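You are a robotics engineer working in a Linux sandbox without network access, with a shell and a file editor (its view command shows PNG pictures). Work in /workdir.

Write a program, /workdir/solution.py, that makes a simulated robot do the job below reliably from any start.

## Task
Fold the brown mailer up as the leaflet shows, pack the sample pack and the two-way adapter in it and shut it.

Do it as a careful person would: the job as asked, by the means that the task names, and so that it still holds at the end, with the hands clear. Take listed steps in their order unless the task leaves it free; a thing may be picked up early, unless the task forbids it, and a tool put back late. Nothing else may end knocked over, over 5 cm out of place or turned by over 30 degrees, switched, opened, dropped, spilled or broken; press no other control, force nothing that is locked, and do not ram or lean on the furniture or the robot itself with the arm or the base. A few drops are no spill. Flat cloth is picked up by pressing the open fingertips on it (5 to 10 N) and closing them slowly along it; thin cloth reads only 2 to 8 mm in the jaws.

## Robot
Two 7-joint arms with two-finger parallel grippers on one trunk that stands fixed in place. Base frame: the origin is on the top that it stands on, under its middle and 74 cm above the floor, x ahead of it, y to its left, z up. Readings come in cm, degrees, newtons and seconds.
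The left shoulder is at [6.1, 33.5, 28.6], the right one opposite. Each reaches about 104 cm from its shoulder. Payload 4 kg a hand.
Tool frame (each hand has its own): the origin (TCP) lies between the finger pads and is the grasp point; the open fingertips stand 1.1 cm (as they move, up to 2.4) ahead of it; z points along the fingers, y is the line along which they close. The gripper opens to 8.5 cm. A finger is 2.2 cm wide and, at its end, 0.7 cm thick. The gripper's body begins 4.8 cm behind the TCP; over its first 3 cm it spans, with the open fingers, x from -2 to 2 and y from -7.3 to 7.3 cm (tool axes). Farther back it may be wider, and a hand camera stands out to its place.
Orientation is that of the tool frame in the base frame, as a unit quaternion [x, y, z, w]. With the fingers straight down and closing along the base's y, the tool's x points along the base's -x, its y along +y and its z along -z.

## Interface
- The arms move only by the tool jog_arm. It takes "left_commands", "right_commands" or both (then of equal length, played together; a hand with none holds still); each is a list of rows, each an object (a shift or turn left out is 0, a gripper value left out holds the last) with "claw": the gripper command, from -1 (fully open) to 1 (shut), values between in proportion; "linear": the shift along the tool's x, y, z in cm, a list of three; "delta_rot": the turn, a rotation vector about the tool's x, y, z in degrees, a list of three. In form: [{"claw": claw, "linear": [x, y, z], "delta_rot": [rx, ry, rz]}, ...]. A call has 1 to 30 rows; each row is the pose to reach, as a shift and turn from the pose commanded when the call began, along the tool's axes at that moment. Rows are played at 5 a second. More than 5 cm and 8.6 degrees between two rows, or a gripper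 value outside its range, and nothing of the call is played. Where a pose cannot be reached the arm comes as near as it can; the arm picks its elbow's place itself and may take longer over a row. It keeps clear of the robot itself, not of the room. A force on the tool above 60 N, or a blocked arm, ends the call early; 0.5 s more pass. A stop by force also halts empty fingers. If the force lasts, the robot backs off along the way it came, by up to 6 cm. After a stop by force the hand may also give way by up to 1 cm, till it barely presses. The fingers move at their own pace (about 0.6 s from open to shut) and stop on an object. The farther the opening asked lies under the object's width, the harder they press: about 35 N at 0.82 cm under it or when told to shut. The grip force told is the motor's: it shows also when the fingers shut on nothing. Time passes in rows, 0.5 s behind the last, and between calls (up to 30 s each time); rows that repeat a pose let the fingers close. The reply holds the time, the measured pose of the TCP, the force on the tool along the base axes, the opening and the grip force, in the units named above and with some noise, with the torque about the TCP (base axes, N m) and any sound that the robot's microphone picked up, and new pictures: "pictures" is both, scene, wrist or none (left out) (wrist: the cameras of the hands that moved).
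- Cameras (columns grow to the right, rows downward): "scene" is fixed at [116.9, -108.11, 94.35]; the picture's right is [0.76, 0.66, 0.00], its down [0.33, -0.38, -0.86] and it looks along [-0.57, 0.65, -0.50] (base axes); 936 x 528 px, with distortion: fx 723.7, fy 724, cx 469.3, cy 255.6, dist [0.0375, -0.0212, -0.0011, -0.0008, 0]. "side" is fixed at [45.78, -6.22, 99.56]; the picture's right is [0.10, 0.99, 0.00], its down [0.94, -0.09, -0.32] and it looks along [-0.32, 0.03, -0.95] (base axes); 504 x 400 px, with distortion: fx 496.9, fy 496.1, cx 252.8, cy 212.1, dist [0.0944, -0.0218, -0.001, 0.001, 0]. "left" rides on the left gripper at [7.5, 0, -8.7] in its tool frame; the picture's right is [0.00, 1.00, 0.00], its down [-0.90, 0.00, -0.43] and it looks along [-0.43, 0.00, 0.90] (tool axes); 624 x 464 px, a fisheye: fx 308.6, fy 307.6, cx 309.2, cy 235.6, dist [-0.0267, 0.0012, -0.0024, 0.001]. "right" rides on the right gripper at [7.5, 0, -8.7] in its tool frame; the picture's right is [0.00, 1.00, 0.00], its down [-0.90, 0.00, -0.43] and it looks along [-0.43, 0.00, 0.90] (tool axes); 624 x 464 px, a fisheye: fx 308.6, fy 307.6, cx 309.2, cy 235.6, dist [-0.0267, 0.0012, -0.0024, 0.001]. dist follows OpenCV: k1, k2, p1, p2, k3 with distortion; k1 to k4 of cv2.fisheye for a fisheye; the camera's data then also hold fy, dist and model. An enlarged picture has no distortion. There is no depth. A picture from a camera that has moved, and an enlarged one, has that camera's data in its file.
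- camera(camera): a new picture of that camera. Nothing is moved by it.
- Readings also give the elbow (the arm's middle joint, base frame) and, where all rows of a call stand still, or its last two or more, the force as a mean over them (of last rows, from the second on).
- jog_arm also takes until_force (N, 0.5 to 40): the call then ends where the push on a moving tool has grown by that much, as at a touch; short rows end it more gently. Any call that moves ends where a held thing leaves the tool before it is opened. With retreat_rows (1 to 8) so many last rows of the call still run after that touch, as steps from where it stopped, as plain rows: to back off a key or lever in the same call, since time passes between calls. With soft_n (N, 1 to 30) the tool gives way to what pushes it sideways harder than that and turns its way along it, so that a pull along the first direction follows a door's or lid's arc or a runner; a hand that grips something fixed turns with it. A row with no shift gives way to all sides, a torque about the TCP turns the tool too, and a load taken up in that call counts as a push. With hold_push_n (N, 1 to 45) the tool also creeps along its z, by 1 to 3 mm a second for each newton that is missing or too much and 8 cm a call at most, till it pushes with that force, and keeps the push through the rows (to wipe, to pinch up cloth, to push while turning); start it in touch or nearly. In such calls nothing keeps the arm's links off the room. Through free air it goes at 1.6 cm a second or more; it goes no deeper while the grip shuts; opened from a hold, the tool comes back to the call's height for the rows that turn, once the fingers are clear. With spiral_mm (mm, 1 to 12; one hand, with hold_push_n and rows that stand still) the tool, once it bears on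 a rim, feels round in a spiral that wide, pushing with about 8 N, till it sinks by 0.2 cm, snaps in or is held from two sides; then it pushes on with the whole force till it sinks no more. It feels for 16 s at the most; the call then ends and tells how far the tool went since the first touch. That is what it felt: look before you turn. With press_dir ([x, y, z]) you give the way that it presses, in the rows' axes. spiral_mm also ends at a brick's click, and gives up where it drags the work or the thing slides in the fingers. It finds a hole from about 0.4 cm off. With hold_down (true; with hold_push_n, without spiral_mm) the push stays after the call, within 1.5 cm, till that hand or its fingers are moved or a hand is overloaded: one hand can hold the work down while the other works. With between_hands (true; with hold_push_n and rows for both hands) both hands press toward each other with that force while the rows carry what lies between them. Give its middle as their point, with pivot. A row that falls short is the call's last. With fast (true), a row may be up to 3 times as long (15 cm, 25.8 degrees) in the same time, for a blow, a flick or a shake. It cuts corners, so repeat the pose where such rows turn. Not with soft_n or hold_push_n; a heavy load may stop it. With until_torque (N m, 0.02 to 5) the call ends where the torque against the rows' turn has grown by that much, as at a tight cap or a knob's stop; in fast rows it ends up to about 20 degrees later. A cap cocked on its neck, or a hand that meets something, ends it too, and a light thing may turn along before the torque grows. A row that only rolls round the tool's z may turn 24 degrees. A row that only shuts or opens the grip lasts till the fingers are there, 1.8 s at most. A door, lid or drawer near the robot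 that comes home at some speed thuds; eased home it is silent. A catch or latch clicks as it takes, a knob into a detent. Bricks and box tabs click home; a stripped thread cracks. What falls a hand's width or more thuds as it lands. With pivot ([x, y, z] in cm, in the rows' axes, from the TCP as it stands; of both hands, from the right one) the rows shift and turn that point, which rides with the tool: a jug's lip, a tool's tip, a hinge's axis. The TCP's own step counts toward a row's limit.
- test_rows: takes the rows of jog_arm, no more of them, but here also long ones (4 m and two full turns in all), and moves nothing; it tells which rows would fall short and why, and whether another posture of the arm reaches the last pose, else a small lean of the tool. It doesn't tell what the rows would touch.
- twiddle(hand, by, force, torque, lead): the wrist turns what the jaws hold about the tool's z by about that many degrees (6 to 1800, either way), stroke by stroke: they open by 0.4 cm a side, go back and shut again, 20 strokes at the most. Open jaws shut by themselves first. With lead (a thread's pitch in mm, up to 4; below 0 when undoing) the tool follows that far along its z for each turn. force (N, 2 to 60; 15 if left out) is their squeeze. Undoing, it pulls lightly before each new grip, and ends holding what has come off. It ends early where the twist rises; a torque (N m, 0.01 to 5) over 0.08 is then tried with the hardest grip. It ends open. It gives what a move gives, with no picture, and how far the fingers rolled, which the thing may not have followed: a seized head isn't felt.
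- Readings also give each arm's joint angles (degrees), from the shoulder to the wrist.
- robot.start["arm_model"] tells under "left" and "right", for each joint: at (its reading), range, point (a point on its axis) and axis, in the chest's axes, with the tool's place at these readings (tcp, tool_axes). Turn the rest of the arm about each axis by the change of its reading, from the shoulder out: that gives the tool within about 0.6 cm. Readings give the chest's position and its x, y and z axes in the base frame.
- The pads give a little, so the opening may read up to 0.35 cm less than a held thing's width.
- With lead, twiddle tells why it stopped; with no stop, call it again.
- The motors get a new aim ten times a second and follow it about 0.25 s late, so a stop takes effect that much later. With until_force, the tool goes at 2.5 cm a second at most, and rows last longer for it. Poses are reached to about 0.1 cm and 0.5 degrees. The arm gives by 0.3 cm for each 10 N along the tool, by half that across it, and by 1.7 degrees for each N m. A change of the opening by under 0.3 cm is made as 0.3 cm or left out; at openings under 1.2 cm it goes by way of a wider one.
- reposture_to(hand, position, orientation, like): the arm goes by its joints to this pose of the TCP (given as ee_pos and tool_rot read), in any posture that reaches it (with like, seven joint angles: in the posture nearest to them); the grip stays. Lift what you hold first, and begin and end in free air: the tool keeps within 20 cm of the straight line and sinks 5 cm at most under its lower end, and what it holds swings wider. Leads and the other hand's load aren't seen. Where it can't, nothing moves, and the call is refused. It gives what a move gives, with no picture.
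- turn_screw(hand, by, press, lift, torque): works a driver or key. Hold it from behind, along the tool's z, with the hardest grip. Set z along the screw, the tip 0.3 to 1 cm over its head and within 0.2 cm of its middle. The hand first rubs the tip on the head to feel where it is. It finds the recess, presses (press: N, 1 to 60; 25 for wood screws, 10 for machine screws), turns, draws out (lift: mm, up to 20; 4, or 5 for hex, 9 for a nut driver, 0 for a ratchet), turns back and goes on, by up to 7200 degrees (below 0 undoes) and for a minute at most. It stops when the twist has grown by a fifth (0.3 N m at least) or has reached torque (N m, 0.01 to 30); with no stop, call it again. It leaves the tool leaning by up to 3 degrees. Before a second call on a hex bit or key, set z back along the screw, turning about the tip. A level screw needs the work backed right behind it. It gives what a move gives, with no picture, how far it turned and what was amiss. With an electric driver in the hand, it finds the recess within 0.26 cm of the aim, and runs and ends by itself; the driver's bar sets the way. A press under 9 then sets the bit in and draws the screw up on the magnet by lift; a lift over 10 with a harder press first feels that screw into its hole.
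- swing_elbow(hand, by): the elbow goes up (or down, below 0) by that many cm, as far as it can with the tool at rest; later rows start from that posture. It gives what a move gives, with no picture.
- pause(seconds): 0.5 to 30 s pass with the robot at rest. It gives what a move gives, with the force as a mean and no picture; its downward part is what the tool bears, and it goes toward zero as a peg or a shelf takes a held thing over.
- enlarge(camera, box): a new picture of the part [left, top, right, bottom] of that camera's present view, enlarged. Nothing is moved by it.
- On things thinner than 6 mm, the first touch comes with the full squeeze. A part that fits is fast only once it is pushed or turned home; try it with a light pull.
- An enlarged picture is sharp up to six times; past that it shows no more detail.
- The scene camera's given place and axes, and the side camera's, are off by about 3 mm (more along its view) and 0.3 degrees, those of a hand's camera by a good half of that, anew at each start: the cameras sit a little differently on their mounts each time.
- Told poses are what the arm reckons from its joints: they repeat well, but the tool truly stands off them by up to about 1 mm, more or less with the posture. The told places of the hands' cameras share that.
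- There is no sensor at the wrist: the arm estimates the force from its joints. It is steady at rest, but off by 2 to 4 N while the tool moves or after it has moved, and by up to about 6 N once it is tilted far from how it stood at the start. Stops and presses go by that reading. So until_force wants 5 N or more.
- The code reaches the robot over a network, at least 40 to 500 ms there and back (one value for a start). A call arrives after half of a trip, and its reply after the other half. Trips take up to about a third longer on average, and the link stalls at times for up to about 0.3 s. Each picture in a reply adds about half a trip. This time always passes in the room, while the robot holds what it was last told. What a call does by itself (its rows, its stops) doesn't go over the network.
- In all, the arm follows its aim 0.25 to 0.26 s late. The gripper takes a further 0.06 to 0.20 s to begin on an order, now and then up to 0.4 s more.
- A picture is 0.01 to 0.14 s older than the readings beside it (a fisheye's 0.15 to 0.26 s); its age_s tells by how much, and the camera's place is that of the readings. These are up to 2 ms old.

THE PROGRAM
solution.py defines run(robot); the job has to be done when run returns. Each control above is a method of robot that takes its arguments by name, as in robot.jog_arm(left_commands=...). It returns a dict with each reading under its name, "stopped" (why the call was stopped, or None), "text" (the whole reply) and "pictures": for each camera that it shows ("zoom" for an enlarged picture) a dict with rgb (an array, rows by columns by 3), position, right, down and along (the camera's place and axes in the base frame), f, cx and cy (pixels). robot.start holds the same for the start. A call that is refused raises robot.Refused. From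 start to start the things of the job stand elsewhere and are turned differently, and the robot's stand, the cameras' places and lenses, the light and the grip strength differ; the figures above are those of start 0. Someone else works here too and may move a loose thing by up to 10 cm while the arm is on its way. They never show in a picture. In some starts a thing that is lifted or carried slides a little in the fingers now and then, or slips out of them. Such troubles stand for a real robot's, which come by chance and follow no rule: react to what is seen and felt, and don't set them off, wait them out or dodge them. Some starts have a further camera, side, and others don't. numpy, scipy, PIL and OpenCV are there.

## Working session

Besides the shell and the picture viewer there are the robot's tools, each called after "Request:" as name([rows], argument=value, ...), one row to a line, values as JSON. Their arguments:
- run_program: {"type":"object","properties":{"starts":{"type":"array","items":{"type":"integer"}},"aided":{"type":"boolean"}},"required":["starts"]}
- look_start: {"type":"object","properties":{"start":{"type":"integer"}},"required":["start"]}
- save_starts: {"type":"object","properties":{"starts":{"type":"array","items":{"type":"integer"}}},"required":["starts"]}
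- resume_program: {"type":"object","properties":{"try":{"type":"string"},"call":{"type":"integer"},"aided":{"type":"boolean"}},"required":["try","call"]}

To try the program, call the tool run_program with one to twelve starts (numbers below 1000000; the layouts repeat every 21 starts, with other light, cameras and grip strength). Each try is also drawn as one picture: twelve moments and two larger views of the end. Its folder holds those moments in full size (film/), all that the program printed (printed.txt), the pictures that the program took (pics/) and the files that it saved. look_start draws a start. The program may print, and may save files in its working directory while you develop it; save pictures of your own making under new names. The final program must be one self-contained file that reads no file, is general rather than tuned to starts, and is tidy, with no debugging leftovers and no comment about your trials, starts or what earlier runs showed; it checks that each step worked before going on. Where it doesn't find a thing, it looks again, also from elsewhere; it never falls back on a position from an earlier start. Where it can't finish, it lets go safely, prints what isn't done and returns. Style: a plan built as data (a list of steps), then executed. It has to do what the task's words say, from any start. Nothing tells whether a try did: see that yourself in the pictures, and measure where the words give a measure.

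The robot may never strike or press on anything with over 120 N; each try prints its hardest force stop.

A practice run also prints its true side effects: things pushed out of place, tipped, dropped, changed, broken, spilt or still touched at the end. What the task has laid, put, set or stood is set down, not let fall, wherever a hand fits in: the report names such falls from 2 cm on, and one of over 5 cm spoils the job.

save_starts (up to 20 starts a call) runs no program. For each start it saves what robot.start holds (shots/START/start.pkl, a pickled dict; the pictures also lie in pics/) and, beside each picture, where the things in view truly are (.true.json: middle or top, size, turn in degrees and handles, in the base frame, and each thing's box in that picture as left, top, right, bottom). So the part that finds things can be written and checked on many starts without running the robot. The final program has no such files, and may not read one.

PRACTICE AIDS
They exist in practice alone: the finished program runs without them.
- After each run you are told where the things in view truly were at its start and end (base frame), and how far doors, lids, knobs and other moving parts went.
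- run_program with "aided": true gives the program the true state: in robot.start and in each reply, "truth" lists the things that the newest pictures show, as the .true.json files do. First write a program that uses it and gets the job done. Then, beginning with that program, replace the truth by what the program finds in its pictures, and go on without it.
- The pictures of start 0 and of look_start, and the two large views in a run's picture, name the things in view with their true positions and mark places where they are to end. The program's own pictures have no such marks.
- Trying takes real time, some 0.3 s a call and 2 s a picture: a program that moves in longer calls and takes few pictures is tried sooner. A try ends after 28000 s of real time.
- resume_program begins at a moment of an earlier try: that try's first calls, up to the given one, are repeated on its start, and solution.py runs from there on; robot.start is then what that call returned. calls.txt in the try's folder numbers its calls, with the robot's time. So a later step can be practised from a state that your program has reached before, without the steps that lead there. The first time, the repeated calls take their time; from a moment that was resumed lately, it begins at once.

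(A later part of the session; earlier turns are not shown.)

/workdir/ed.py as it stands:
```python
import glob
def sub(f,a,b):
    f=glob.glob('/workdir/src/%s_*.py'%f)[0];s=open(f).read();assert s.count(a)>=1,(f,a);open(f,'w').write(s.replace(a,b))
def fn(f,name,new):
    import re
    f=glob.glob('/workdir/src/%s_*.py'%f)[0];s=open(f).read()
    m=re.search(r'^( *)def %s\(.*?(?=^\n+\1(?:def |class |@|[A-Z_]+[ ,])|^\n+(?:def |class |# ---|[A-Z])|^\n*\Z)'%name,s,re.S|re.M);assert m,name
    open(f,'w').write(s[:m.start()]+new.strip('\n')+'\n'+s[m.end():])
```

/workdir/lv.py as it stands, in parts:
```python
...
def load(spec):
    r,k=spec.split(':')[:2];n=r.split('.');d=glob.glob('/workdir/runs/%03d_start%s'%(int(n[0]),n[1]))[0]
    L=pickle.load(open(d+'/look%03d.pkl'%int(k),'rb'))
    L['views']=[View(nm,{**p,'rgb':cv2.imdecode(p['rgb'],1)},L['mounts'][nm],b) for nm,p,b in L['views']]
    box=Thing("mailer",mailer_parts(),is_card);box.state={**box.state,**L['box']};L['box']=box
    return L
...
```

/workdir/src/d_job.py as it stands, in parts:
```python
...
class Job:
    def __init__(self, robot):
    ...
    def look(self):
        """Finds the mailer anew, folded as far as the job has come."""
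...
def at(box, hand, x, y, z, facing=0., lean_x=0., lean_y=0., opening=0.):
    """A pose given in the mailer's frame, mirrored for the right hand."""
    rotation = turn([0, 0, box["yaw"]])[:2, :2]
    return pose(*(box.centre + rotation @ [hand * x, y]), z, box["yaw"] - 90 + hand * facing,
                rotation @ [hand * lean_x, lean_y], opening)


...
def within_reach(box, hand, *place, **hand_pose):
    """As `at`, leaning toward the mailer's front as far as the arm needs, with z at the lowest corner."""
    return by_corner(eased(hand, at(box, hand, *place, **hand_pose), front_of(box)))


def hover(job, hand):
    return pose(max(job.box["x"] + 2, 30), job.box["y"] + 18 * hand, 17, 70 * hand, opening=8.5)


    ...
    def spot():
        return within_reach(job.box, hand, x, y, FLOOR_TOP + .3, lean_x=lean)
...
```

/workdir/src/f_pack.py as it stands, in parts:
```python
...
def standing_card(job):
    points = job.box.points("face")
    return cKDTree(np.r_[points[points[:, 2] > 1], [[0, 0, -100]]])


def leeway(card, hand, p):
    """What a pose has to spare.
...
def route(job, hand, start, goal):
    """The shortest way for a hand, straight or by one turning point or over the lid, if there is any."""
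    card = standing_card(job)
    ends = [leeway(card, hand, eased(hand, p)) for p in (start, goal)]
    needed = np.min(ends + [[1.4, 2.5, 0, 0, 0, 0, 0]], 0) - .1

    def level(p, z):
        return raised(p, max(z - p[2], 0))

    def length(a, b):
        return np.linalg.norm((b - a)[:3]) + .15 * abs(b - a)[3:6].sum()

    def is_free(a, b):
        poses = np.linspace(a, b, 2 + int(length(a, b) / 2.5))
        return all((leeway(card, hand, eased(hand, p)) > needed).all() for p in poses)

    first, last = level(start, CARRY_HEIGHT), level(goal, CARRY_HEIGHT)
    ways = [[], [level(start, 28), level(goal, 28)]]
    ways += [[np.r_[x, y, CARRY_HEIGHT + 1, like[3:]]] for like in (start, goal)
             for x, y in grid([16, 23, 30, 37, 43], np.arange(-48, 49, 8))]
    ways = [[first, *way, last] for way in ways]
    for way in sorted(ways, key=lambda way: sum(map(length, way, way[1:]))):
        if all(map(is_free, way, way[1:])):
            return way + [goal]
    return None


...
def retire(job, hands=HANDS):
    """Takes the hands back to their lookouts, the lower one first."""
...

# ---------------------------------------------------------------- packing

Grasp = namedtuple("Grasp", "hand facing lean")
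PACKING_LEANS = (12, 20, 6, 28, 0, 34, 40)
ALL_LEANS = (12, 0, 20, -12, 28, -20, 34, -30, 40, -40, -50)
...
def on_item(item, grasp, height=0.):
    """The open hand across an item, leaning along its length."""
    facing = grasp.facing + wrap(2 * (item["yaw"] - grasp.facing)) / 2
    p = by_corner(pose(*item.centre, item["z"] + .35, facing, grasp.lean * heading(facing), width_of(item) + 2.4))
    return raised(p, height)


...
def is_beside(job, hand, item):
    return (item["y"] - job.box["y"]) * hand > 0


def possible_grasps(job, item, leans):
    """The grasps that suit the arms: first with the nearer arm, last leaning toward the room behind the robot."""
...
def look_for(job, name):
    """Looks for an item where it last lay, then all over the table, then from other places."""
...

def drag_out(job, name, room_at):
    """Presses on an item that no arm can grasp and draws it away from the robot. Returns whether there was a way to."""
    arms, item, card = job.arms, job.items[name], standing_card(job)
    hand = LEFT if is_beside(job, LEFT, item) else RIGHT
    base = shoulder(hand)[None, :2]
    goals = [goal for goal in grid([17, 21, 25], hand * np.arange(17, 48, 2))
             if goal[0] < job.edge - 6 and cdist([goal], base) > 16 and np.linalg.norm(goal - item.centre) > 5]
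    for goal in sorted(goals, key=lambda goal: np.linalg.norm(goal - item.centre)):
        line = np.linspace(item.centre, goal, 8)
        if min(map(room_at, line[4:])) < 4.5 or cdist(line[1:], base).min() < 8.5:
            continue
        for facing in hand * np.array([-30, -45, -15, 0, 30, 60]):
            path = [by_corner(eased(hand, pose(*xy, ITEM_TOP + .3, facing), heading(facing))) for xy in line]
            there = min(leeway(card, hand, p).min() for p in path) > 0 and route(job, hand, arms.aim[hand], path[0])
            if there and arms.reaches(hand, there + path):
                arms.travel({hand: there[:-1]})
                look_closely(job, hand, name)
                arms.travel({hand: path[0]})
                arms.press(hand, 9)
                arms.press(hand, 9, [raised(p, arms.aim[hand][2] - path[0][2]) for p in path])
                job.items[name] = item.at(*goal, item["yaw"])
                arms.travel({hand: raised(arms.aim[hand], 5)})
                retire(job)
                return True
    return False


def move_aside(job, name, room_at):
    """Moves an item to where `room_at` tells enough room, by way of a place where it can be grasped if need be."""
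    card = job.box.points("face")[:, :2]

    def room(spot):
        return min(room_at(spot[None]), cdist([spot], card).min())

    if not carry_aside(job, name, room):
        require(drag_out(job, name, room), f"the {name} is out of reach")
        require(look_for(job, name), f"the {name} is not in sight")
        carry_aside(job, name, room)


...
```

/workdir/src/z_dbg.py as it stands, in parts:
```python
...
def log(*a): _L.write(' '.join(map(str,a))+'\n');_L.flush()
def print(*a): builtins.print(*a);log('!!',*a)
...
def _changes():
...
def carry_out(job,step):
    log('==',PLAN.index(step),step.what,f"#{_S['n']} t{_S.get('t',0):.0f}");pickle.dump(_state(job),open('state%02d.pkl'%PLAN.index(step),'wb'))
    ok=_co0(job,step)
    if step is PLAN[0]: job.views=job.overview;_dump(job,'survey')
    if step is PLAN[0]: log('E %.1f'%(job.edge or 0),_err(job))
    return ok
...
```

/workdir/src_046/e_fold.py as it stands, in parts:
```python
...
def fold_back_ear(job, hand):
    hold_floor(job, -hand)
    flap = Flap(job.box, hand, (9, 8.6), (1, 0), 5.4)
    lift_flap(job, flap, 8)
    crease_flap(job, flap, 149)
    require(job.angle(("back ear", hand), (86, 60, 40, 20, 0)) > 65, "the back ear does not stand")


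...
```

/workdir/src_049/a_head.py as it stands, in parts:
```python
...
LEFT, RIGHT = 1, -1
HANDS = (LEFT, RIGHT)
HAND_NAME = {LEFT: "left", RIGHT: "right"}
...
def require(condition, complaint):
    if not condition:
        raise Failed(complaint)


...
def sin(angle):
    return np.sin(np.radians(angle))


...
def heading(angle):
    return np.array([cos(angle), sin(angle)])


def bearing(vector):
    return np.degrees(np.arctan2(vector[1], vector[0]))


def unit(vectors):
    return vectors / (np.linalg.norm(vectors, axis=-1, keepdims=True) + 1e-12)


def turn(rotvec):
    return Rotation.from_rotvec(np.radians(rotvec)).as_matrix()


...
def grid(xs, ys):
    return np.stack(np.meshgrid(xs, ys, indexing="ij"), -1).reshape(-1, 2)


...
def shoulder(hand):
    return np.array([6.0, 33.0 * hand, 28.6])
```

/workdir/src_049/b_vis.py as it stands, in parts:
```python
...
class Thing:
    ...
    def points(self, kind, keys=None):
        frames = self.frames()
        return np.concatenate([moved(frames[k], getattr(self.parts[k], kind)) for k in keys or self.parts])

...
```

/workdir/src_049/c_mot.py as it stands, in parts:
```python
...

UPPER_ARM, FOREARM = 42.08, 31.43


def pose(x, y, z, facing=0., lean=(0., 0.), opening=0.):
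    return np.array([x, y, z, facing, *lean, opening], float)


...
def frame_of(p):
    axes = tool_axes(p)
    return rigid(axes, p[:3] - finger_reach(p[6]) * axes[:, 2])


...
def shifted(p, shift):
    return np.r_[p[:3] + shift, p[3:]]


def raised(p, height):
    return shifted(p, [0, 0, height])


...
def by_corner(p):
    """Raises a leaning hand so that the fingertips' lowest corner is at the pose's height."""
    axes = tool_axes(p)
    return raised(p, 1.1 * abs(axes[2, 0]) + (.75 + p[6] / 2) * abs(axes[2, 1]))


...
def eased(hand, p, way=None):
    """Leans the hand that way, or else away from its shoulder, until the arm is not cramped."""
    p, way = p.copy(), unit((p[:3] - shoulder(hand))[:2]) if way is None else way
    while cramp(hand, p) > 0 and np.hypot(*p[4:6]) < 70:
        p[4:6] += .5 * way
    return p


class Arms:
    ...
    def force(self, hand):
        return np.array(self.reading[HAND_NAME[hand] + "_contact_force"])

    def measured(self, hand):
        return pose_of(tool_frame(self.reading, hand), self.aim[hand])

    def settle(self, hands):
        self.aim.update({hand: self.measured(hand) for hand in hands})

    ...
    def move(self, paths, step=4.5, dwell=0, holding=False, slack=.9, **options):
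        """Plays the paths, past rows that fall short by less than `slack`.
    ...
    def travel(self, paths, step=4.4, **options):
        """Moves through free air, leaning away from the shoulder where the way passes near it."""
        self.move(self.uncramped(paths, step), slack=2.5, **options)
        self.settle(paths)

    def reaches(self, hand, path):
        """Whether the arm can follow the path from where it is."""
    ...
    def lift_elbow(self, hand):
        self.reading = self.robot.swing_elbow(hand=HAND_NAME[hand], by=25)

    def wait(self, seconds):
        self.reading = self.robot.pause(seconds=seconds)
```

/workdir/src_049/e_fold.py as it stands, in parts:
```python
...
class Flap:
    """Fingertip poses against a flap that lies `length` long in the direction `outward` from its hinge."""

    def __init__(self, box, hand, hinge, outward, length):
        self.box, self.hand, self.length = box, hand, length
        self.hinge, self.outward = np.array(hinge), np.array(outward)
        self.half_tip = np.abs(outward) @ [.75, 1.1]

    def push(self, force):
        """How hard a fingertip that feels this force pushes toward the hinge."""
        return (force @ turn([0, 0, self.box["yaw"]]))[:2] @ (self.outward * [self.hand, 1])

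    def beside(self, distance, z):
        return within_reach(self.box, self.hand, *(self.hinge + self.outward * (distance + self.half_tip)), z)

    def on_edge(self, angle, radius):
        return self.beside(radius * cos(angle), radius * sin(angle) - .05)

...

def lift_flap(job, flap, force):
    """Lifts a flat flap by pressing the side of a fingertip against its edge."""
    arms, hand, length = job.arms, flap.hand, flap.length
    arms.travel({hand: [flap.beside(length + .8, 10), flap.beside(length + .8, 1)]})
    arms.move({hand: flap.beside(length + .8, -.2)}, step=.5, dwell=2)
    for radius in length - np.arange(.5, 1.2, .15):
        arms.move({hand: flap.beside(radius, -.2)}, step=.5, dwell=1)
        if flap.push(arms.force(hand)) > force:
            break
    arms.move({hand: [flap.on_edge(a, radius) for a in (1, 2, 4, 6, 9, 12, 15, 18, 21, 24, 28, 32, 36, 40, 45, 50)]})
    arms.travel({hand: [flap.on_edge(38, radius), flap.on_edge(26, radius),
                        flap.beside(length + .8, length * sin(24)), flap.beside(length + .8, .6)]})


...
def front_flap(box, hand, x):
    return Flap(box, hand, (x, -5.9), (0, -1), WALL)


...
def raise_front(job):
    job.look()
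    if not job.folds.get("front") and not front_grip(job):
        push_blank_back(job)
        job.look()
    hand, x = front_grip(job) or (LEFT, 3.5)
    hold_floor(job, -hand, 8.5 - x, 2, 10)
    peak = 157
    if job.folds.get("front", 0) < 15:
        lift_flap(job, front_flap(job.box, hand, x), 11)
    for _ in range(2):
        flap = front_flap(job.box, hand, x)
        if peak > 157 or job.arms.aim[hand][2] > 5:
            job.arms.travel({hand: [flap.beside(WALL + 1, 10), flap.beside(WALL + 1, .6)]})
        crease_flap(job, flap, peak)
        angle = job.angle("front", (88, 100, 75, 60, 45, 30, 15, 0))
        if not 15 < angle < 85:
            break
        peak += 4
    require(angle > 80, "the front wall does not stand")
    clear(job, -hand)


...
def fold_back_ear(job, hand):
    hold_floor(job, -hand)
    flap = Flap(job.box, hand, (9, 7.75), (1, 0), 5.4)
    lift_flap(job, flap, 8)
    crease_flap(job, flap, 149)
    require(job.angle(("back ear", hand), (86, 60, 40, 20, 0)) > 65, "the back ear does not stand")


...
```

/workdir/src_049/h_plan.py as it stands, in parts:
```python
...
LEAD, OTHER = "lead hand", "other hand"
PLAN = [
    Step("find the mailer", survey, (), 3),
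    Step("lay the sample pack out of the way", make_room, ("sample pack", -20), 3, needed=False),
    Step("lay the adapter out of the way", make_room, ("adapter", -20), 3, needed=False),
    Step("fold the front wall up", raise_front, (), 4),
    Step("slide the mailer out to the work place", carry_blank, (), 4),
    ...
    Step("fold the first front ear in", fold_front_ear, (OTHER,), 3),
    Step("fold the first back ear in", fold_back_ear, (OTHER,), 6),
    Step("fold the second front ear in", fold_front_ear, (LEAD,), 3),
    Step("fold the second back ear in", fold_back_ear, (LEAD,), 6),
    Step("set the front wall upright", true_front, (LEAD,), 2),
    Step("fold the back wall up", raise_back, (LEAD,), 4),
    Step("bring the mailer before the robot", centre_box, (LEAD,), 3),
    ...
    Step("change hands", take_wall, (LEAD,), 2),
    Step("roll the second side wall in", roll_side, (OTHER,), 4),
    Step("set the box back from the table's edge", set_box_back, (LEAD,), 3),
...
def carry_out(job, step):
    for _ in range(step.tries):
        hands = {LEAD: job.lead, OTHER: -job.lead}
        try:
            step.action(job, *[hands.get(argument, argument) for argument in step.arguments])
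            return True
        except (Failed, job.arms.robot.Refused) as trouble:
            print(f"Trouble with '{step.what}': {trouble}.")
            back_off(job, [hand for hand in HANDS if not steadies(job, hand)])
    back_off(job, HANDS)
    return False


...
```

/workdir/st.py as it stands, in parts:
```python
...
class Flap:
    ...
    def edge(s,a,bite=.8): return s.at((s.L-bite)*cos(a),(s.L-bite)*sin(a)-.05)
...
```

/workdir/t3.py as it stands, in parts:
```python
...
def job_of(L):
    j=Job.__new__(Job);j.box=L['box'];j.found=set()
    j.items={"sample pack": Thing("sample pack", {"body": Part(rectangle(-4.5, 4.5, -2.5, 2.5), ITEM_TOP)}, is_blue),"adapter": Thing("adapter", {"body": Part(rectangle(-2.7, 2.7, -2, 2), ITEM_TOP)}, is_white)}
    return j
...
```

```bash
cd /workdir && cat > /tmp/e3.py <<'EOF'
from ed import *
sub('e','''    def __init__(self, box, hand, hinge, outward, length):
        self.box, self.hand, self.length = box, hand, length
        self.hinge, self.outward = np.array(hinge), np.array(outward)
        self.half_tip = np.abs(outward) @ [.75, 1.1]
''','''    def __init__(self, box, hand, hinge, outward, length, twist=0.):
        self.box, self.hand, self.length, self.twist = box, hand, length, twist
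        self.hinge, self.outward = np.array(hinge), np.array(outward)
        self.half_tip = abs(self.outward @ turn([0, 0, twist])[:2, :2]) @ [.75, 1.1]

    def twisted(self, twist):
        return Flap(self.box, self.hand, self.hinge, self.outward, self.length, twist)
''')
sub('e','''        return within_reach(self.box, self.hand, *(self.hinge + self.outward * (distance + self.half_tip)), z)''',
'''        spot = self.hinge + self.outward * (distance + self.half_tip)
        return within_reach(self.box, self.hand, *spot, z, self.twist)''')
fn('e','lift_flap','''
def catch_edge(job, flap, force):
    """Presses a fingertip against a flat flap's edge. Returns how far from the hinge it aims, unless it rides up."""
    arms, hand, length = job.arms, flap.hand, flap.length
    arms.move({hand: [flap.beside(length + .8, 1), flap.beside(length + .8, -.2)]}, step=.5, dwell=2)
    ground = arms.measured(hand)[2] - arms.aim[hand][2]
    for radius in length - np.arange(.25, 1.2, .15):
        arms.move({hand: flap.beside(radius, -.2)}, step=.5, dwell=1)
        if arms.measured(hand)[2] - arms.aim[hand][2] > ground + .12:
            break
        if flap.push(arms.force(hand)) > force:
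            return radius
    arms.move({hand: flap.beside(radius, 1)})
    return None


def lift_flap(job, flap, force, twists):
    """Lifts a flat flap by its edge, with the first twist of the fingertip that bites."""
    arms, hand, length = job.arms, flap.hand, flap.length
    arms.travel({hand: [flap.twisted(twists[0]).beside(length + .8, z) for z in (10, 1)]})
    for flap in map(flap.twisted, twists):
        radius = catch_edge(job, flap, force)
        if radius:
            break
    require(radius, "the fingertip does not catch the flap's edge")
    arms.move({hand: [flap.on_edge(a, radius) for a in (1, 2, 4, 6, 9, 12, 15, 18, 21, 24, 28, 32, 36, 40, 45, 50)]})
    arms.travel({hand: [flap.on_edge(38, radius), flap.on_edge(26, radius),
                        flap.beside(length + .8, length * sin(24)), flap.beside(length + .8, .6)]})
''')
sub('e','lift_flap(job, front_flap(job.box, hand, x), 11)','lift_flap(job, front_flap(job.box, hand, x), 11, (0, 5, -5))')
sub('e','''(9, 7.75), (1, 0), 5.4)
    lift_flap(job, flap, 8)''','''(9, 8.6), (1, 0), 5.4)
    lift_flap(job, flap, 8.5, (-6, 4, -15, -30))''')
sub('h','(OTHER,), 6)','(OTHER,), 4)');sub('h','(LEAD,), 6)','(LEAD,), 4)')
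EOF
PYTHONPATH=. python3 /tmp/e3.py; python3 sm.py 49.144 s 6 6 | cut -c1-150; python3 sm.py 49.144 s 18 19 | cut -c1-170 | head -40;  python3 sm.py 49.139 s 19 19 | cut -c1-150
```

```text
== 6 lay the adapter within reach #136 t142
L 22 #140 is_amiss<make_room s0.88 err -0.10,-0.11,0.2 
I 23 adapter -1.4,47.6,113 s0.72 true ([-0.8, 46.9, 1.0], -67.0)
G adapter (1, 113, 20, [22.0, 46.0, 9.0, 0.0]) 1s
I 24 adapter -1.1,47.7,113 s0.53 true ([-0.8, 46.9, 1.0], -67.0)
I 25 adapter -1.1,47.8,114 s0.55 true ([-0.8, 46.9, 1.0], -67.0)
. #155 t165 pick<carry_aside t@[-0.8,47.0,3.1] -67/0
. #156 t169 follow<carry_aside t@[10.6,46.3,1.0] -126/0 LEFT
!! Trouble with 'lay the adapter within reach': stopped in row 16 (left hand): the held thing left the tool; the commanded pose is now the measured on
L 26 #164 is_amiss<make_room s0.90 err -0.13,-0.10,0.2 
I 27 adapter 10.8,47.1,54 s0.60 true ([10.6, 46.3, 1.0], -126.0)
. test left (row 9: joint 1 at its end (1 is at the shoulder); short by 5.3 cm and 4.0 degrees;
. test left (row 8: joint 1 at its end (1 is at the shoulder); short by 1.5 cm and 1.0 degrees;
. test left (row 8: joint 1 at its end (1 is at the shoulder); short by 2.6 cm and 3.0 degrees;
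. test left (row 8: joint 1 at its end (1 is at the shoulder); short by 3.7 cm and 4.0 degrees;
G adapter None 3s
I 28 adapter 11.0,46.9,54 s0.46 true ([10.6, 46.3, 1.0], -126.0)
I 29 adapter 10.8,47.1,54 s0.61 true ([10.6, 46.3, 1.0], -126.0)
. test left (row 10: joint 1 at its end (1 is at the shoulder); short by 5.3 cm and 3.0 degrees;
. test left (row 8: joint 1 at its end (1 is at the shoulder); short by 1.5 cm and 1.0 degrees;
. test left (row 8: joint 1 at its end (1 is at the shoulder); short by 2.6 cm and 2.0 degrees;
. test left (row 8: joint 1 at its end (1 is at the shoulder); short by 3.7 cm and 4.0 degrees;
G adapter None 3s
L 30 #198 is_amiss<make_room s0.90 err -0.13,-0.10,0.2 
I 31 adapter 10.8,47.1,54 s0.62 true ([10.6, 46.3, 1.0], -126.0)
!! Trouble with 'lay the adapter within reach': the adapter is still in the way.
L 32 #208 is_amiss<make_room s0.90 err -0.10,-0.09,0.2 
I 33 adapter 10.8,47.1,54 s0.64 true ([10.6, 46.3, 1.0], -126.0)
. test left (row 10: joint 1 at its end (1 is at the shoulder); short by 5.2 cm and 4.0 degrees;
. test left (row 8: joint 1 at its end (1 is at the shoulder); short by 1.4 cm and 1.0 degrees;
. test left (row 8: joint 1 at its end (1 is at the shoulder); short by 2.5 cm and 2.0 degrees;
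. test left (row 8: joint 1 at its end (1 is at the shoulder); short by 3.7 cm and 4.0 degrees;
G adapter None 3s
I 34 adapter 11.0,47.0,54 s0.53 true ([10.6, 46.3, 1.0], -126.0)
I 35 adapter 10.8,47.1,55 s0.61 true ([10.6, 46.3, 1.0], -126.0)
. test left (row 9: joint 1 at its end (1 is at the shoulder); short by 5.4 cm and 4.0 degrees;
. test left (row 8: joint 1 at its end (1 is at the shoulder); short by 1.7 cm and 1.0 degrees;
. test left (row 8: joint 1 at its end (1 is at the shoulder); short by 2.7 cm and 3.0 degrees;
. test left (row 8: joint 1 at its end (1 is at the shoulder); short by 3.8 cm and 4.0 degrees;
G adapter None 3s
L 36 #242 is_amiss<make_room s0.91 err -0.12,-0.10,0.2 
I 37 adapter 10.8,47.1,55 s0.65 true ([10.6, 46.3, 1.0], -126.0)
!! Trouble with 'lay the adapter within reach': the adapter is still in the way.
== 18 pack the sample pack #532 t578
L 71 #536 pack s0.84 err 0.17,-0.05,0.2
I 72 sample pack 20.0,-36.0,-0 s0.73 true ([20.1, -35.8, 1.0], 0.0)
G sample pack (-1, 0, 20, [22.0, -3.0, 10.0, 0.0]) 1s
I 73 sample pack 20.0,-35.9,-0 s0.75 true ([20.1, -35.8, 1.0], 0.0)
I 74 sample pack 20.0,-36.0,-0 s0.75 true ([20.1, -35.8, 1.0], 0.0)
. #550 t592 pick<pack s@[20.2,-36.0,1.1] 0/0
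. #551 t593 pick<pack s@[20.1,-36.0,3.1] 0/0
. #552 t597 follow<pack s@[21.5,-2.9,10.3] 0/0
L 75 #556 pack s0.92 err 0.00,-0.11,0.4
. #561 t600 set_down<pack s@[21.6,-2.9,10.3] 2/9
. #562 t603 set_down<pack s@[21.6,-3.0,4.3] 2/9
. #563 t605 set_down<pack s@[21.6,-3.0,1.9] 2/9
. #564 t607 set_down<pack s@[21.6,-3.1,1.3] 2/0
* #566 t610 pack  right hand out of reach, approached as far as the arm can: row 3 (row 3: the arm would meet the other arm; short by 1.0 cm and 6.0 degrees)
I 76 sample pack 21.4,-3.2,2 s0.66 true ([21.6, -3.1, 1.3], 2.0)
== 19 pack the adapter #569 t615
L 77 #573 pack s0.84 err 0.15,-0.05,0.2
I 78 adapter 10.8,47.1,54 s0.65 true ([10.6, 46.3, 1.0], -126.0)
. test left (row 8: joint 1 at its end (1 is at the shoulder); short by 5.0 cm and 4.0 degrees;
. test left (row 7: joint 1 at its end (1 is at the shoulder); short by 1.5 cm and 1.0 degrees;
. test left (row 7: joint 1 at its end (1 is at the shoulder); short by 2.6 cm and 3.0 degrees;
. test left (row 7: joint 1 at its end (1 is at the shoulder); short by 3.6 cm and 4.0 degrees;
G adapter None 4s
. test left (row 8: joint 1 at its end (1 is at the shoulder); short by 5.1 cm and 4.0 degrees;
. test left (row 7: joint 1 at its end (1 is at the shoulder); short by 1.5 cm and 2.0 degrees;
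. test left (row 7: joint 1 at its end (1 is at the shoulder); short by 2.6 cm and 3.0 degrees;
. test left (row 7: joint 1 at its end (1 is at the shoulder); short by 3.6 cm and 4.0 degrees;
G adapter None 4s
I 79 adapter 11.0,46.9,54 s0.38 true ([10.6, 46.3, 1.0], -126.0)
I 80 adapter 10.8,47.1,54 s0.61 true ([10.6, 46.3, 1.0], -126.0)
. test left (row 8: joint 1 at its end (1 is at the shoulder); short by 5.2 cm and 4.0 degrees;
. test left (row 7: joint 1 at its end (1 is at the shoulder); short by 1.6 cm and 2.0 degrees;
. test left (row 7: joint 1 at its end (1 is at the shoulder); short by 2.6 cm and 3.0 degrees;
. test left (row 7: joint 1 at its end (1 is at the shoulder); short by 3.7 cm and 5.0 degrees;
G adapter None 3s
!! Trouble with 'pack the adapter': the adapter could not be packed from where it lay.
L 81 #615 pack s0.88 err 0.16,-0.01,0.2
I 82 adapter 10.8,47.1,55 s0.61 true ([10.6, 46.3, 1.0], -126.0)
. test left (row 8: joint 1 at its end (1 is at the shoulder); short by 4.9 cm and 4.0 degrees;
== 19 pack the adapter #437 t468
L 59 #441 pack s0.86 err -0.03,0.01,-0.0
I 60 adapter 13.1,20.3,81 s0.60 true ([13.0, 21.1, 1.0], 81.0)
G adapter (1, -99, 28, [30.0, 3.0, 10.0, -0.0]) 2s
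I 61 adapter 12.9,20.1,80 s0.49 true ([13.0, 21.1, 1.0], 81.0)
. #452 t481 pick<pack t@[13.2,20.7,1.0] 81/0
I 62 adapter 12.8,20.0,81 s0.46 true ([15.5, 15.3, 1.0], 80.0)
. #455 t484 pick<pack t@[16.8,12.3,1.0] 80/0
!! Trouble with 'pack the adapter': the adapter is not between the fingers.
L 63 #465 pack s0.84 err -0.04,0.03,-0.0
I 64 adapter 16.4,11.7,80 s0.63 true ([16.8, 12.3, 1.0], 80.0)
G adapter (1, -100, 12, [30.0, 3.0, 10.0, -0.0]) 2s
I 65 adapter 16.7,12.1,80 s0.49 true ([16.8, 12.3, 1.0], 80.0)
I 66 adapter None true ([16.8, 12.3, 1.0], 80.0)
!! Trouble with 'pack the adapter': the adapter has moved.
L 67 #485 pack s0.86 err -0.04,0.01,-0.0
I 68 adapter 16.5,11.7,80 s0.65 true ([16.8, 12.3, 1.0], 80.0)
G adapter (1, -100, 12, [30.0, 3.0, 10.0, -0.0]) 2s
I 69 adapter 16.8,12.1,80 s0.51 true ([16.8, 12.3, 1.0], 80.0)
I 70 adapter 16.8,12.3,79 s0.58 true ([16.8, 12.3, 1.0], 80.0)
. #501 t539 pick<pack t@[16.8,12.2,3.2] 80/0
. #502 t546 follow<pack t@[29.5,3.5,13.6] -179/0
. #503 t546 follow<pack t@[29.5,3.4,10.6] -179/0
L 71 #507 pack s0.90 err -0.04,0.01,0.1
. #512 t549 set_down<pack t@[29.1,3.3,10.6] 180/9
. #513 t552 set_down<pack t@[29.1,3.4,4.5] 180/9
. #514 t554 set_down<pack t@[29.1,3.3,2.0] 180/9
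. #515 t556 set_down<pack t@[29.1,3.4,1.3] 179/0
I 72 adapter 29.2,3.6,-1 s0.59 true ([29.1, 3.4, 1.3], 179.0)
```

```bash
cd /workdir && python3 - <<'EOF'
import pickle,numpy as np
s=pickle.load(open('shots/0/start.pkl','rb'))
for h in('left','right'):
    m=s['arm_model'][h]
    print(h,type(m), m.keys() if isinstance(m,dict) else '')
    for j in (m['joints'] if isinstance(m,dict) and 'joints' in m else m): print(j)
    print({k:v for k,v in m.items() if k!='joints'})
EOF
cat > t9.py <<'EOF'
from t3 import *
L=load('49.144:78');j=job_of(L);j.edge=28;S=pickle.load(open('runs/049_start144/state19.pkl','rb'))
it=j.items['adapter'];it.state=S['items']['adapter'];print(it.state,S['aim'])
card=standing_card(j)
for g in possible_grasps(j,it,ALL_LEANS):
    r=route(j,g.hand,np.array(S['aim'][g.hand]),on_item(it,g,9));print(g,r and [p[:4].round().tolist() for p in r])
for lean in (12,20,28,34): print(lean,leeway(card,1,on_item(it,Grasp(1,54,lean))).round(1))
EOF
python3 t9.py; grep -n "test_rows" runs/049_start144/calls.txt | head -3
```

```text
left <class 'dict'> dict_keys(['at', 'range', 'point', 'axis', 'slides', 'tcp', 'tool_axes'])
at
range
point
axis
slides
tcp
tool_axes
{'at': [11.23, 35.26, -28.24, 70.09, 16.2, 78.43, 141.75], 'range': [[-175.0, 175.0], [-126.0, 126.0], [-175.0, 175.0], [2.0, 145.0], [-175.0, 175.0], [-117.0, 117.0], [-175.0, 175.0]], 'point': [[6.0, 33.0, -12.83], [6.1, 33.53, 0.0], [18.14, 31.79, 17.18], [29.7, 28.92, 34.53], [45.39, 15.77, 30.54], [53.53, 9.34, 28.42], [53.53, 9.32, 11.67]], 'axis': [[0.0, 0.0, -1.0], [0.1948, 0.9808, 0.0], [0.5663, -0.1125, 0.8165], [0.5506, 0.7888, -0.2732], [0.7695, -0.6064, -0.2002], [0.619, 0.7854, 0.0001], [0.0004, -0.0002, -1.0]], 'slides': [False, False, False, False, False, False, False], 'tcp': [53.54,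 9.32, -2.54], 'tool_axes': [[-1.0, -0.0002, -0.0004], [-0.0002, 1.0, -0.0002], [0.0004, -0.0002, -1.0]]}
right <class 'dict'> dict_keys(['at', 'range', 'point', 'axis', 'slides', 'tcp', 'tool_axes'])
at
range
point
axis
slides
tcp
tool_axes
{'at': [-47.85, 42.89, -90.07, 98.53, 43.2, 83.77, 131.97], 'range': [[-175.0, 175.0], [-126.0, 126.0], [-175.0, 175.0], [2.0, 145.0], [-175.0, 175.0], [-117.0, 117.0], [-175.0, 175.0]], 'point': [[6.0, -33.0, -12.83], [5.6, -33.36, 0.0], [14.74, -44.4, 15.42], [24.03, -54.67, 31.26], [37.58, -38.92, 29.45], [44.61, -31.08, 28.31], [44.6, -31.06, 11.57]], 'axis': [[0.0, 0.0, 1.0], [0.7414, 0.6711, 0.0], [-0.4568, 0.5046, -0.7327], [-0.4926, 0.5423, 0.6806], [-0.6648, -0.7392, 0.1078], [-0.7435, 0.6687, 0.0001], [-0.0005, -0.0006, 1.0]], 'slides': [False, False, False, False, False, False, False], 'tcp': [44.61, -31.05, -2.64], 'tool_axes': [[-1.0, 0.0, -0.0005], [0.0, 1.0, 0.0006], [0.0005, 0.0006, -1.0]]}
{'x': np.float64(10.77487690904051), 'y': np.float64(47.08050383514926), 'z': 0, 'yaw': np.float64(54.670273797438036), 'pitch': 0} {1: [29.988730534348683, 18.02181986334629, 16.960789961416044, 69.79624712205899, 0.06557362850178618, -0.09400415274731586, 8.5], -1: [29.904906143515866, -17.960736698167015, 17.10079883692241, -70.20937377457363, -0.25342512428175423, 0.038053885690430764, 8.5]}
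Grasp(hand=1, facing=np.float64(54.67027379743804), lean=20) [[30.0, 18.0, 17.0, 70.0], [11.0, 47.0, 10.0, 55.0], [11.0, 47.0, 10.0, 55.0]]
Grasp(hand=1, facing=np.float64(54.67027379743803), lean=28) [[30.0, 18.0, 17.0, 70.0], [11.0, 47.0, 10.0, 55.0], [11.0, 47.0, 10.0, 55.0]]
Grasp(hand=1, facing=np.float64(54.67027379743805), lean=34) [[30.0, 18.0, 17.0, 70.0], [11.0, 47.0, 10.0, 55.0], [11.0, 47.0, 10.0, 55.0]]
Grasp(hand=1, facing=np.float64(54.67027379743804), lean=40) [[30.0, 18.0, 17.0, 70.0], [11.0, 47.0, 10.0, 55.0], [11.0, 47.0, 10.0, 55.0]]
12 [ 21.4   6.9   7.1  17.5  -3.4 108.2 150.6]
20 [ 21.4   8.7   5.7  17.6   0.7  95.4 152.5]
28 [ 21.4   8.9   4.2  17.7   4.7  84.3 153.8]
34 [ 21.4   9.    3.   17.8   7.6  76.7 154.6]
28:28 27.7 s test_rows
29:29 27.9 s test_rows
30:30 28.1 s test_rows
```

```bash
cd /workdir && cat > x5.py <<'EOF'
def J(job,h): return np.round(job.arms.reading[HAND_NAME[h]+'_joint angles']).astype(int).tolist(),np.round(job.arms.reading[HAND_NAME[h]+'_elbow']).tolist()
def experiment(job,key):
    arms=job.arms;arms.aim.update(job.saved_aim);it=job.items['adapter']
    log('X',J(job,1),J(job,-1))
    g=Grasp(1,54.6,28);goal=on_item(it,g,9)
    for via in (None,(30,40),(37,40),(30,48)):
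        path=([pose(*via,10,60,opening=8)] if via else [])+[goal,on_item(it,g)]
        log('X',via,arms.reaches(1,path))
    arms.lift_elbow(1);log('X lifted',J(job,1),arms.reaches(1,[goal,on_item(it,g)]))
    for h in HANDS:
        p=pose(40,33*h,22,0,opening=8.5);arms.travel({h:p});log('X out',h,J(job,h))
        f=frame_of(p)
        arms.reading=arms.robot.reposture_to(hand=HAND_NAME[h],position=f[:3,3].tolist(),orientation=Rotation.from_matrix(f[:3,:3]).as_quat().tolist(),like=[0,15,0,90,0,75,0]);arms.settle([h])
        log('X repost',h,J(job,h),arms.reading['clock'],arms.reading['text'][:150].replace('\n',' '),_changes())
    arms.travel({h:hover(job,h) for h in HANDS});log('X hover',J(job,1),J(job,-1),arms.reaches(1,[goal,on_item(it,g)]))
    for hand in HANDS:
      for r,z in ((30,17),(30,10),(34,17),(38,17),(38,25)):
        out=[]
        for b in (-30,0,30,60,0,-30):
            arms.travel({hand:pose(*(shoulder(hand)[:2]+r*heading(b*hand)),z if b>-30 else 17,20*hand,opening=8.5)});out.append(J(job,hand)[0][:3])
        log('X sweep',hand,r,z,out)
      break
EOF
python3 xb.py x5.py 49.144:19:0
```

```text
resume 049_start144 call 569 t 615.0
```

Request:
resume_program(try="049_start144", call=569, aided=false)

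```text
start 144: the program ran to its end; ended at 694 s after 42 calls; force stops 0; side effects: none; picture: runs/051_start144/film.png
truly, at the start (base frame, cm): brown mailer middle [13.9, 12.7, 0.2], turned 106.0 degrees; sample pack middle [9.3, -15.4, 1.0], turned 31.0 degrees; brown mailer inside top [13.5, 12.6, 0.3], turned 106.0 degrees; two-way adapter middle [-0.8, 46.9, 1.0], turned -67.0 degrees; brown mailer left front ear middle [25.7, 3.9, 0.2], turned to -0.0 degrees (shut 90.0, open 0.0); brown mailer front wall middle [22.6, 15.1, 0.2], turned to 0.0 degrees (shut 90.0, open 0.0); brown mailer left wall top middle [18.2, -2.7, 0.2], turned to 0.0 degrees (shut 90.0, open 0.0); brown mailer left inner wall middle [19.2, -6.0, 0.2], turned to 0.0 degrees (shut 90.0, open 0.0); brown mailer left outer wall middle [17.3, 0.7, 0.2], turned to -0.0 degrees (shut 90.0, open 0.0); brown mailer right front ear middle [19.4, 26.3, 0.2], turned to -0.0 degrees (shut 90.0, open 0.0); brown mailer left back ear middle [8.5, -0.9, 0.2], turned to 0.0 degrees (shut 90.0, open 0.0)
truly, at the end (base frame, cm): brown mailer middle [21.7, 0.2, 0.2], turned 90.0 degrees; sample pack middle [21.6, -3.1, 1.3], turned 2.0 degrees; brown mailer inside top [21.3, 0.2, 0.3], turned 90.0 degrees; two-way adapter middle [10.6, 46.3, 1.0], turned -126.0 degrees; brown mailer left wall top middle [21.7, -8.8, 6.4], turned to 94.3 degrees (shut 90.0, open 0.0); brown mailer left lid wing middle [15.7, -10.4, 12.3], turned to 0.3 degrees (shut 90.0, open 0.0); brown mailer left front ear middle [25.0, -8.8, 3.2], turned to 89.5 degrees (shut 90.0, open 0.0); brown mailer left outer wall middle [21.7, -9.2, 3.3], turned to 89.6 degrees (shut 90.0, open 0.0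); brown mailer left inner wall middle [21.7, -8.5, 3.3], turned to 85.0 degrees (shut 90.0, open 0.0); brown mailer left back ear middle [18.4, -8.8, 3.2], turned to 89.5 degrees (shut 90.0, open 0.0); brown mailer right front ear middle [25.0, 9.2, 3.2], turned to 89.5 degrees (shut 90.0, open 0.0); brown mailer right wall top middle [21.7, 9.2, 6.4], turned to 92.8 degrees (shut 90.0, open 0.0); brown mailer right outer wall middle [21.7, 9.5, 3.3], turned to 89.6 degrees (shut 90.0, open 0.0); brown mailer front wall middle [27.6, 0.2, 3.3], turned to 89.3 degrees (shut 90.0, open 0.0); brown mailer tuck flap middle [15.7, 0.2, 20.7], turned to -0.0 degrees (shut 90.0, open 0.0); brown mailer right inner wall middle [21.7, 8.8, 3.3], turned to 86.5 degrees (shut 90.0, open 0.0)
truly, parts that move: brown mailer left front ear turns from 90 (shut) to 0 (open) degrees: -0 at the start, -31.8 to 151.1 on the way, 89.5 at the end; brown mailer front wall turns from 90 (shut) to 0 (open) degrees: 0 at the start, 0 to 148 on the way, 89.3 at the end; brown mailer left wall top turns from 90 (shut) to 0 (open) degrees: 0 at the start, 0 to 98.3 on the way, 94.3 at the end; brown mailer left inner wall turns from 90 (shut) to 0 (open) degrees: 0 at the start, 0 to 110.8 on the way, 85 at the end; brown mailer left outer wall turns from 90 (shut) to 0 (open) degrees: -0 at the start, -0 to 90.4 on the way, 89.6 at the end; brown mailer right front ear turns from 90 (shut) to 0 (open) degrees: -0 at the start, -31.8 to 147.7 on the way, 89.5 at the end; brown mailer left back ear turns from 90 (shut) to 0 (open) degrees: 0 at the start, 0 to 145.5 on the way, 89.5 at the end; brown mailer right wall top turns from 90 (shut) to 0 (open) degrees: 0 at the start, 0 to 99.2 on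 the way, 92.8 at the end
```

```bash
cd /workdir && grep -h '^X\|^L\|FAIL\|^\*' runs/051*/log.txt | cut -c1-260
```

```text
X ([-95, -63, -64, 124, -53, 94, -23], [8.0, -5.0, 47.0]) ([64, 7, 35, 127, -5, 48, -95], [9.0, -28.0, 70.0])
X None False
X (30, 40) False
X (37, 40) False
X (30, 48) False
X lifted ([-113, -10, -135, 124, -10, 49, -86], [8.0, 25.0, 70.0]) False
X out 1 ([-149, -13, -138, 110, -10, 61, 15], [13.0, 27.0, 70.0])
X repost 1 ([-17, 10, -19, 111, 4, 59, -4], [13.0, 36.0, 70.0]) 628.6 clock: 628.6 left_ee_pos: [40.02, 32.94, 23.18] left_tool_rot: [1.0, 0.001, 0.002, 0.002] left_contact_force: [-0.1, 0.7, 0.0] left_wrist_torque: [-0. 
X out -1 ([15, 9, 18, 112, -4, 59, 4], [13.0, -32.0, 70.0])
X repost -1 ([-15, 10, -17, 111, 3, 60, -4], [13.0, -35.0, 70.0]) 633.5 clock: 633.5 left_ee_pos: [40.03, 32.95, 23.14] left_tool_rot: [1.0, 0.001, -0.002, -0.001] left_contact_force: [-1.1, 0.5, -0.4] left_wrist_torque: [ 
X hover ([29, 7, -3, 126, 1, 48, -103], [11.0, 31.0, 70.0]) ([31, 7, -2, 126, 1, 47, -103], [11.0, -31.0, 70.0]) True
X sweep 1 30 17 [[22, 9, -9], [1, 9, 1], [-20, 9, 12], [-40, 9, 22], [-1, 9, -1], [20, 10, -11]]
X sweep 1 30 10 [[19, 10, -11], [-4, 18, -4], [-31, 18, 0], [-58, 18, 2], [-4, 18, -4], [21, 9, -10]]
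X sweep 1 34 17 [[22, 14, -10], [-2, 14, -2], [-27, 14, 4], [-50, 14, 12], [-5, 14, -6], [19, 15, -13]]
X sweep 1 38 17 [[20, 19, -12], [-7, 19, -9], [-32, 18, -2], [-57, 18, 4], [-9, 19, -11], [18, 19, -16]]
X sweep 1 38 25 [[18, 19, -15], [-7, 13, -8], [-28, 13, 2], [-50, 13, 12], [-11, 13, -13], [15, 20, -19]]
```

```bash
cd /workdir && cat > /tmp/e4.py <<'EOF'
from ed import *
sub('c','''    def wait(self, seconds):''','''    def is_tangled(self, hand):
        """Whether the arm's elbow is bent over backward or turned far from pointing up."""
        joints = self.reading[HAND_NAME[hand] + "_joint angles"]
        return joints[1] < 0 or abs(joints[2]) > 55

    def reposture(self, hand):
        tool = frame_of(self.aim[hand])
        self.reading = self.robot.reposture_to(
            hand=HAND_NAME[hand], position=tool[:3, 3].tolist(), like=EASY_POSTURE,
            orientation=Rotation.from_matrix(tool[:3, :3]).as_quat().tolist())
        self.settle([hand])

    def wait(self, seconds):''')
sub('c','UPPER_ARM, FOREARM = 42.08, 31.43\n','UPPER_ARM, FOREARM = 42.08, 31.43\nEASY_POSTURE = [0, 15, 0, 90, 0, 75, 0]\n')
sub('f','''

# ---------------------------------------------------------------- packing
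''','''

def untangle(job):
    """Takes each free arm that has wound itself up out into free air, and back with its elbow up."""
    arms = job.arms
    for hand in HANDS:
        if not job.holds[hand] and arms.is_tangled(hand):
            before = arms.aim[hand]
            arms.lift_elbow(hand)
            arms.travel({hand: [raised(before, max(20 - before[2], 0)), pose(42, 33 * hand, 22, opening=8.5)]})
            arms.reposture(hand)
            arms.travel({hand: hover(job, hand)})


# ---------------------------------------------------------------- packing
''')
sub('f','''    for way in sorted(ways, key=lambda way: sum(map(length, way, way[1:]))):''',
'''    for way in sorted(ways, key=lambda way: sum(map(length, way, way[1:])) + 20 * (way[-2][0] > job.edge - 3)):''')
fn('f','drag_out','''
def push_out(job, name, room_at):
    """Pushes an item that no arm can grasp away from the robot. Returns whether there was a way to."""
    arms, item, card = job.arms, job.items[name], standing_card(job)
    hand = LEFT if is_beside(job, LEFT, item) else RIGHT
    base = shoulder(hand)[None, :2]
    goals = [goal for goal in grid([17, 21, 25], hand * np.arange(17, 48, 2))
             if goal[0] < job.edge - 6 and cdist([goal], base) > 16 and np.linalg.norm(goal - item.centre) > 5]
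    for goal in sorted(goals, key=lambda goal: np.linalg.norm(goal - item.centre)):
        line, way = np.linspace(item.centre, goal, 8), unit(goal - item.centre)
        if min(map(room_at, line[4:])) < 4.5 or cdist(line[1:], base).min() < 8.5:
            continue
        rear = ((item.points("rim")[:, :2] - item.centre) @ way).min()
        line = np.linspace(item.centre + (rear - 3.5) * way, goal + (rear - 1) * way, 8)
        for facing in bearing(line[3] - base[0]) + np.array([0, -30, 30, -60, 60]):
            path = [by_corner(eased(hand, pose(*xy, .4, facing, opening=1.5))) for xy in line]
            above = eased(hand, raised(path[0], 4))
            there = min(leeway(card, hand, p).min() for p in path) > 0 and route(job, hand, arms.aim[hand], above)
            if there and arms.reaches(hand, there + path):
                arms.travel({hand: there})
                require(arms.move({hand: path[0]}, step=.5, until_force=10), f"a finger has landed on the {name}")
                arms.move({hand: path}, step=.6, until_force=15)
                job.items[name] = item.at(*goal, item["yaw"])
                arms.travel({hand: [shifted(arms.aim[hand], np.r_[-way, z]) for z in (0, 5)]})
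                retire(job)
                return True
    return False
''')
sub('f','require(drag_out(','require(push_out(')
sub('h','''        try:
            step.action(''','''        try:
            untangle(job)
            step.action(''')
sub('z',"log('==',PLAN.index(step),step.what,","log('==',PLAN.index(step),step.what,[np.round(job.arms.reading[n+'_joint angles'][:3]).astype(int).tolist() for n in('left','right')],")
EOF
PYTHONPATH=. python3 /tmp/e4.py
cat > x5.py <<'EOF'
def experiment(job,key):
    arms=job.arms;arms.aim.update(job.saved_aim)
    untangle(job);job.look();job.overview=job.views
    for _ in range(2):
        it=look_for(job,'adapter')
        log('X',push_out(job,'adapter',lambda spot:abs(spot[1]-job.box['y'])-17),_changes());untangle(job)
    for step in PLAN[19:]:
        if not carry_out(job,step): break
EOF
python3 xb.py x5.py 49.144:19:0; python3 - <<'EOF'
import pickle,glob,numpy as np
for n in range(20):
    s=pickle.load(open(f'/workdir/shots/{n}/start.pkl','rb'));print(n,*[np.round(s[h+'_ee_pos']).astype(int).tolist()+np.round(s[h+'_joint angles'][:3]).astype(int).tolist() for h in('left','right')],'side' in s['pictures'])
EOF
```

```text
resume 049_start144 call 569 t 615.0
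0 [54, 9, 26, 11, 35, -28] [45, -31, 26, -48, 43, -90] True
1 [55, 47, 24, 10, 34, 46] [46, -3, 24, 30, 30, -13] True
2 [46, 48, 34, 17, 20, 54] [37, -4, 30, 36, 17, -9] True
3 [45, 8, 30, 14, 24, -28] [48, -26, 34, -33, 31, -73] True
4 [45, 51, 34, 6, 18, 44] [46, -5, 25, 24, 28, -18] True
5 [46, 47, 31, 12, 20, 45] [45, -8, 27, 12, 26, -30] True
6 [49, 60, 25, -14, 32, 31] [38, 0, 32, 47, 21, 1] True
7 [41, 21, 34, -37, 28, -86] [45, -11, 27, 6, 24, -34] True
8 [45, 11, 26, 12, 23, -26] [46, -30, 25, -44, 43, -87] True
9 [42, 18, 27, -7, 18, -38] [41, -21, 29, -33, 22, -70] True
10 [47, 28, 28, -37, 30, -69] [37, -9, 34, 23, 12, -20] True
11 [45, 30, 28, -46, 37, -84] [37, -6, 30, 33, 16, -10] True
12 [48, 58, 24, -15, 28, 25] [37, 7, 33, 52, 27, 0] True
13 [43, 15, 24, -3, 23, -40] [48, -25, 24, -24, 28, -51] True
14 [54, 4, 33, 24, 37, -17] [53, -39, 28, 28, 31, 60] True
15 [37, -6, 32, 54, 26, 4] [46, -62, 31, -19, 26, 28] True
16 [42, 19, 27, -9, 16, -39] [47, -28, 29, -40, 38, -83] True
17 [37, 8, 33, 25, 13, -18] [45, -31, 33, -48, 34, -88] True
18 [44, 50, 26, 8, 21, 44] [38, 1, 30, 47, 22, 0] True
19 [43, 40, 26, 33, 16, 58] [38, 0, 28, 45, 22, -2] True
```

Request:
resume_program(try="049_start144", call=569, aided=true)

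```text
start 144: the program ran to its end; ended at 812 s after 147 calls; force stops 0; side effects: none; picture: runs/052_start144/film.png
truly, at the start (base frame, cm): brown mailer middle [13.9, 12.7, 0.2], turned 106.0 degrees; sample pack middle [9.3, -15.4, 1.0], turned 31.0 degrees; brown mailer inside top [13.5, 12.6, 0.3], turned 106.0 degrees; two-way adapter middle [-0.8, 46.9, 1.0], turned -67.0 degrees; brown mailer left front ear middle [25.7, 3.9, 0.2], turned to -0.0 degrees (shut 90.0, open 0.0); brown mailer front wall middle [22.6, 15.1, 0.2], turned to 0.0 degrees (shut 90.0, open 0.0); brown mailer left wall top middle [18.2, -2.7, 0.2], turned to 0.0 degrees (shut 90.0, open 0.0); brown mailer left inner wall middle [19.2, -6.0, 0.2], turned to 0.0 degrees (shut 90.0, open 0.0); brown mailer left outer wall middle [17.3, 0.7, 0.2], turned to -0.0 degrees (shut 90.0, open 0.0); brown mailer right front ear middle [19.4, 26.3, 0.2], turned to -0.0 degrees (shut 90.0, open 0.0); brown mailer left back ear middle [8.5, -0.9, 0.2], turned to 0.0 degrees (shut 90.0, open 0.0)
truly, at the end (base frame, cm): brown mailer left wall top middle [21.0, -9.1, 6.4], turned to 93.8 degrees (shut 90.0, open 0.0); brown mailer right wall top middle [21.0, 9.0, 6.4], turned to 93.8 degrees (shut 90.0, open 0.0); brown mailer left outer wall middle [21.0, -9.4, 3.3], turned to 89.6 degrees (shut 90.0, open 0.0); brown mailer right outer wall middle [21.0, 9.3, 3.3], turned to 89.6 degrees (shut 90.0, open 0.0); brown mailer right lid wing middle [20.8, 8.2, 4.0], turned to 88.0 degrees (shut 90.0, open 0.0); brown mailer left lid wing middle [20.8, -8.3, 4.0], turned to 89.0 degrees (shut 90.0, open 0.0); brown mailer right inner wall middle [21.0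, 8.7, 3.3], turned to 86.6 degrees (shut 90.0, open 0.0); brown mailer left inner wall middle [21.0, -8.7, 3.3], turned to 85.6 degrees (shut 90.0, open 0.0); brown mailer lid middle [20.8, 0.0, 6.4], turned to 91.5 degrees (shut 90.0, open 0.0); brown mailer tuck flap middle [26.6, 0.0, 3.5], turned to 88.0 degrees (shut 90.0, open 0.0); brown mailer front wall middle [26.9, 0.0, 3.3], turned to 89.8 degrees (shut 90.0, open 0.0); brown mailer back wall middle [15.1, -0.1, 3.3], turned to 89.4 degrees (shut 90.0, open 0.0)
truly, parts that move: brown mailer left front ear turns from 90 (shut) to 0 (open) degrees: -0 at the start, -0 to -0 on the way, -0 at the end; brown mailer front wall turns from 90 (shut) to 0 (open) degrees: 0 at the start, 0 to 91.3 on the way, 89.8 at the end; brown mailer left wall top turns from 90 (shut) to 0 (open) degrees: 0 at the start, 0 to 94.3 on the way, 93.8 at the end; brown mailer left inner wall turns from 90 (shut) to 0 (open) degrees: 0 at the start, 0 to 85.6 on the way, 85.6 at the end; brown mailer left outer wall turns from 90 (shut) to 0 (open) degrees: -0 at the start, -0 to 89.6 on the way, 89.6 at the end; brown mailer right front ear turns from 90 (shut) to 0 (open) degrees: -0 at the start, -0 to -0 on the way, -0 at the end; brown mailer left back ear turns from 90 (shut) to 0 (open) degrees: 0 at the start, 0 to 0 on the way, 0 at the end; brown mailer right wall top turns from 90 (shut) to 0 (open) degrees: 92.8 at the start, 92.7 to 93.8 on the way, 93.8 at the end
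```

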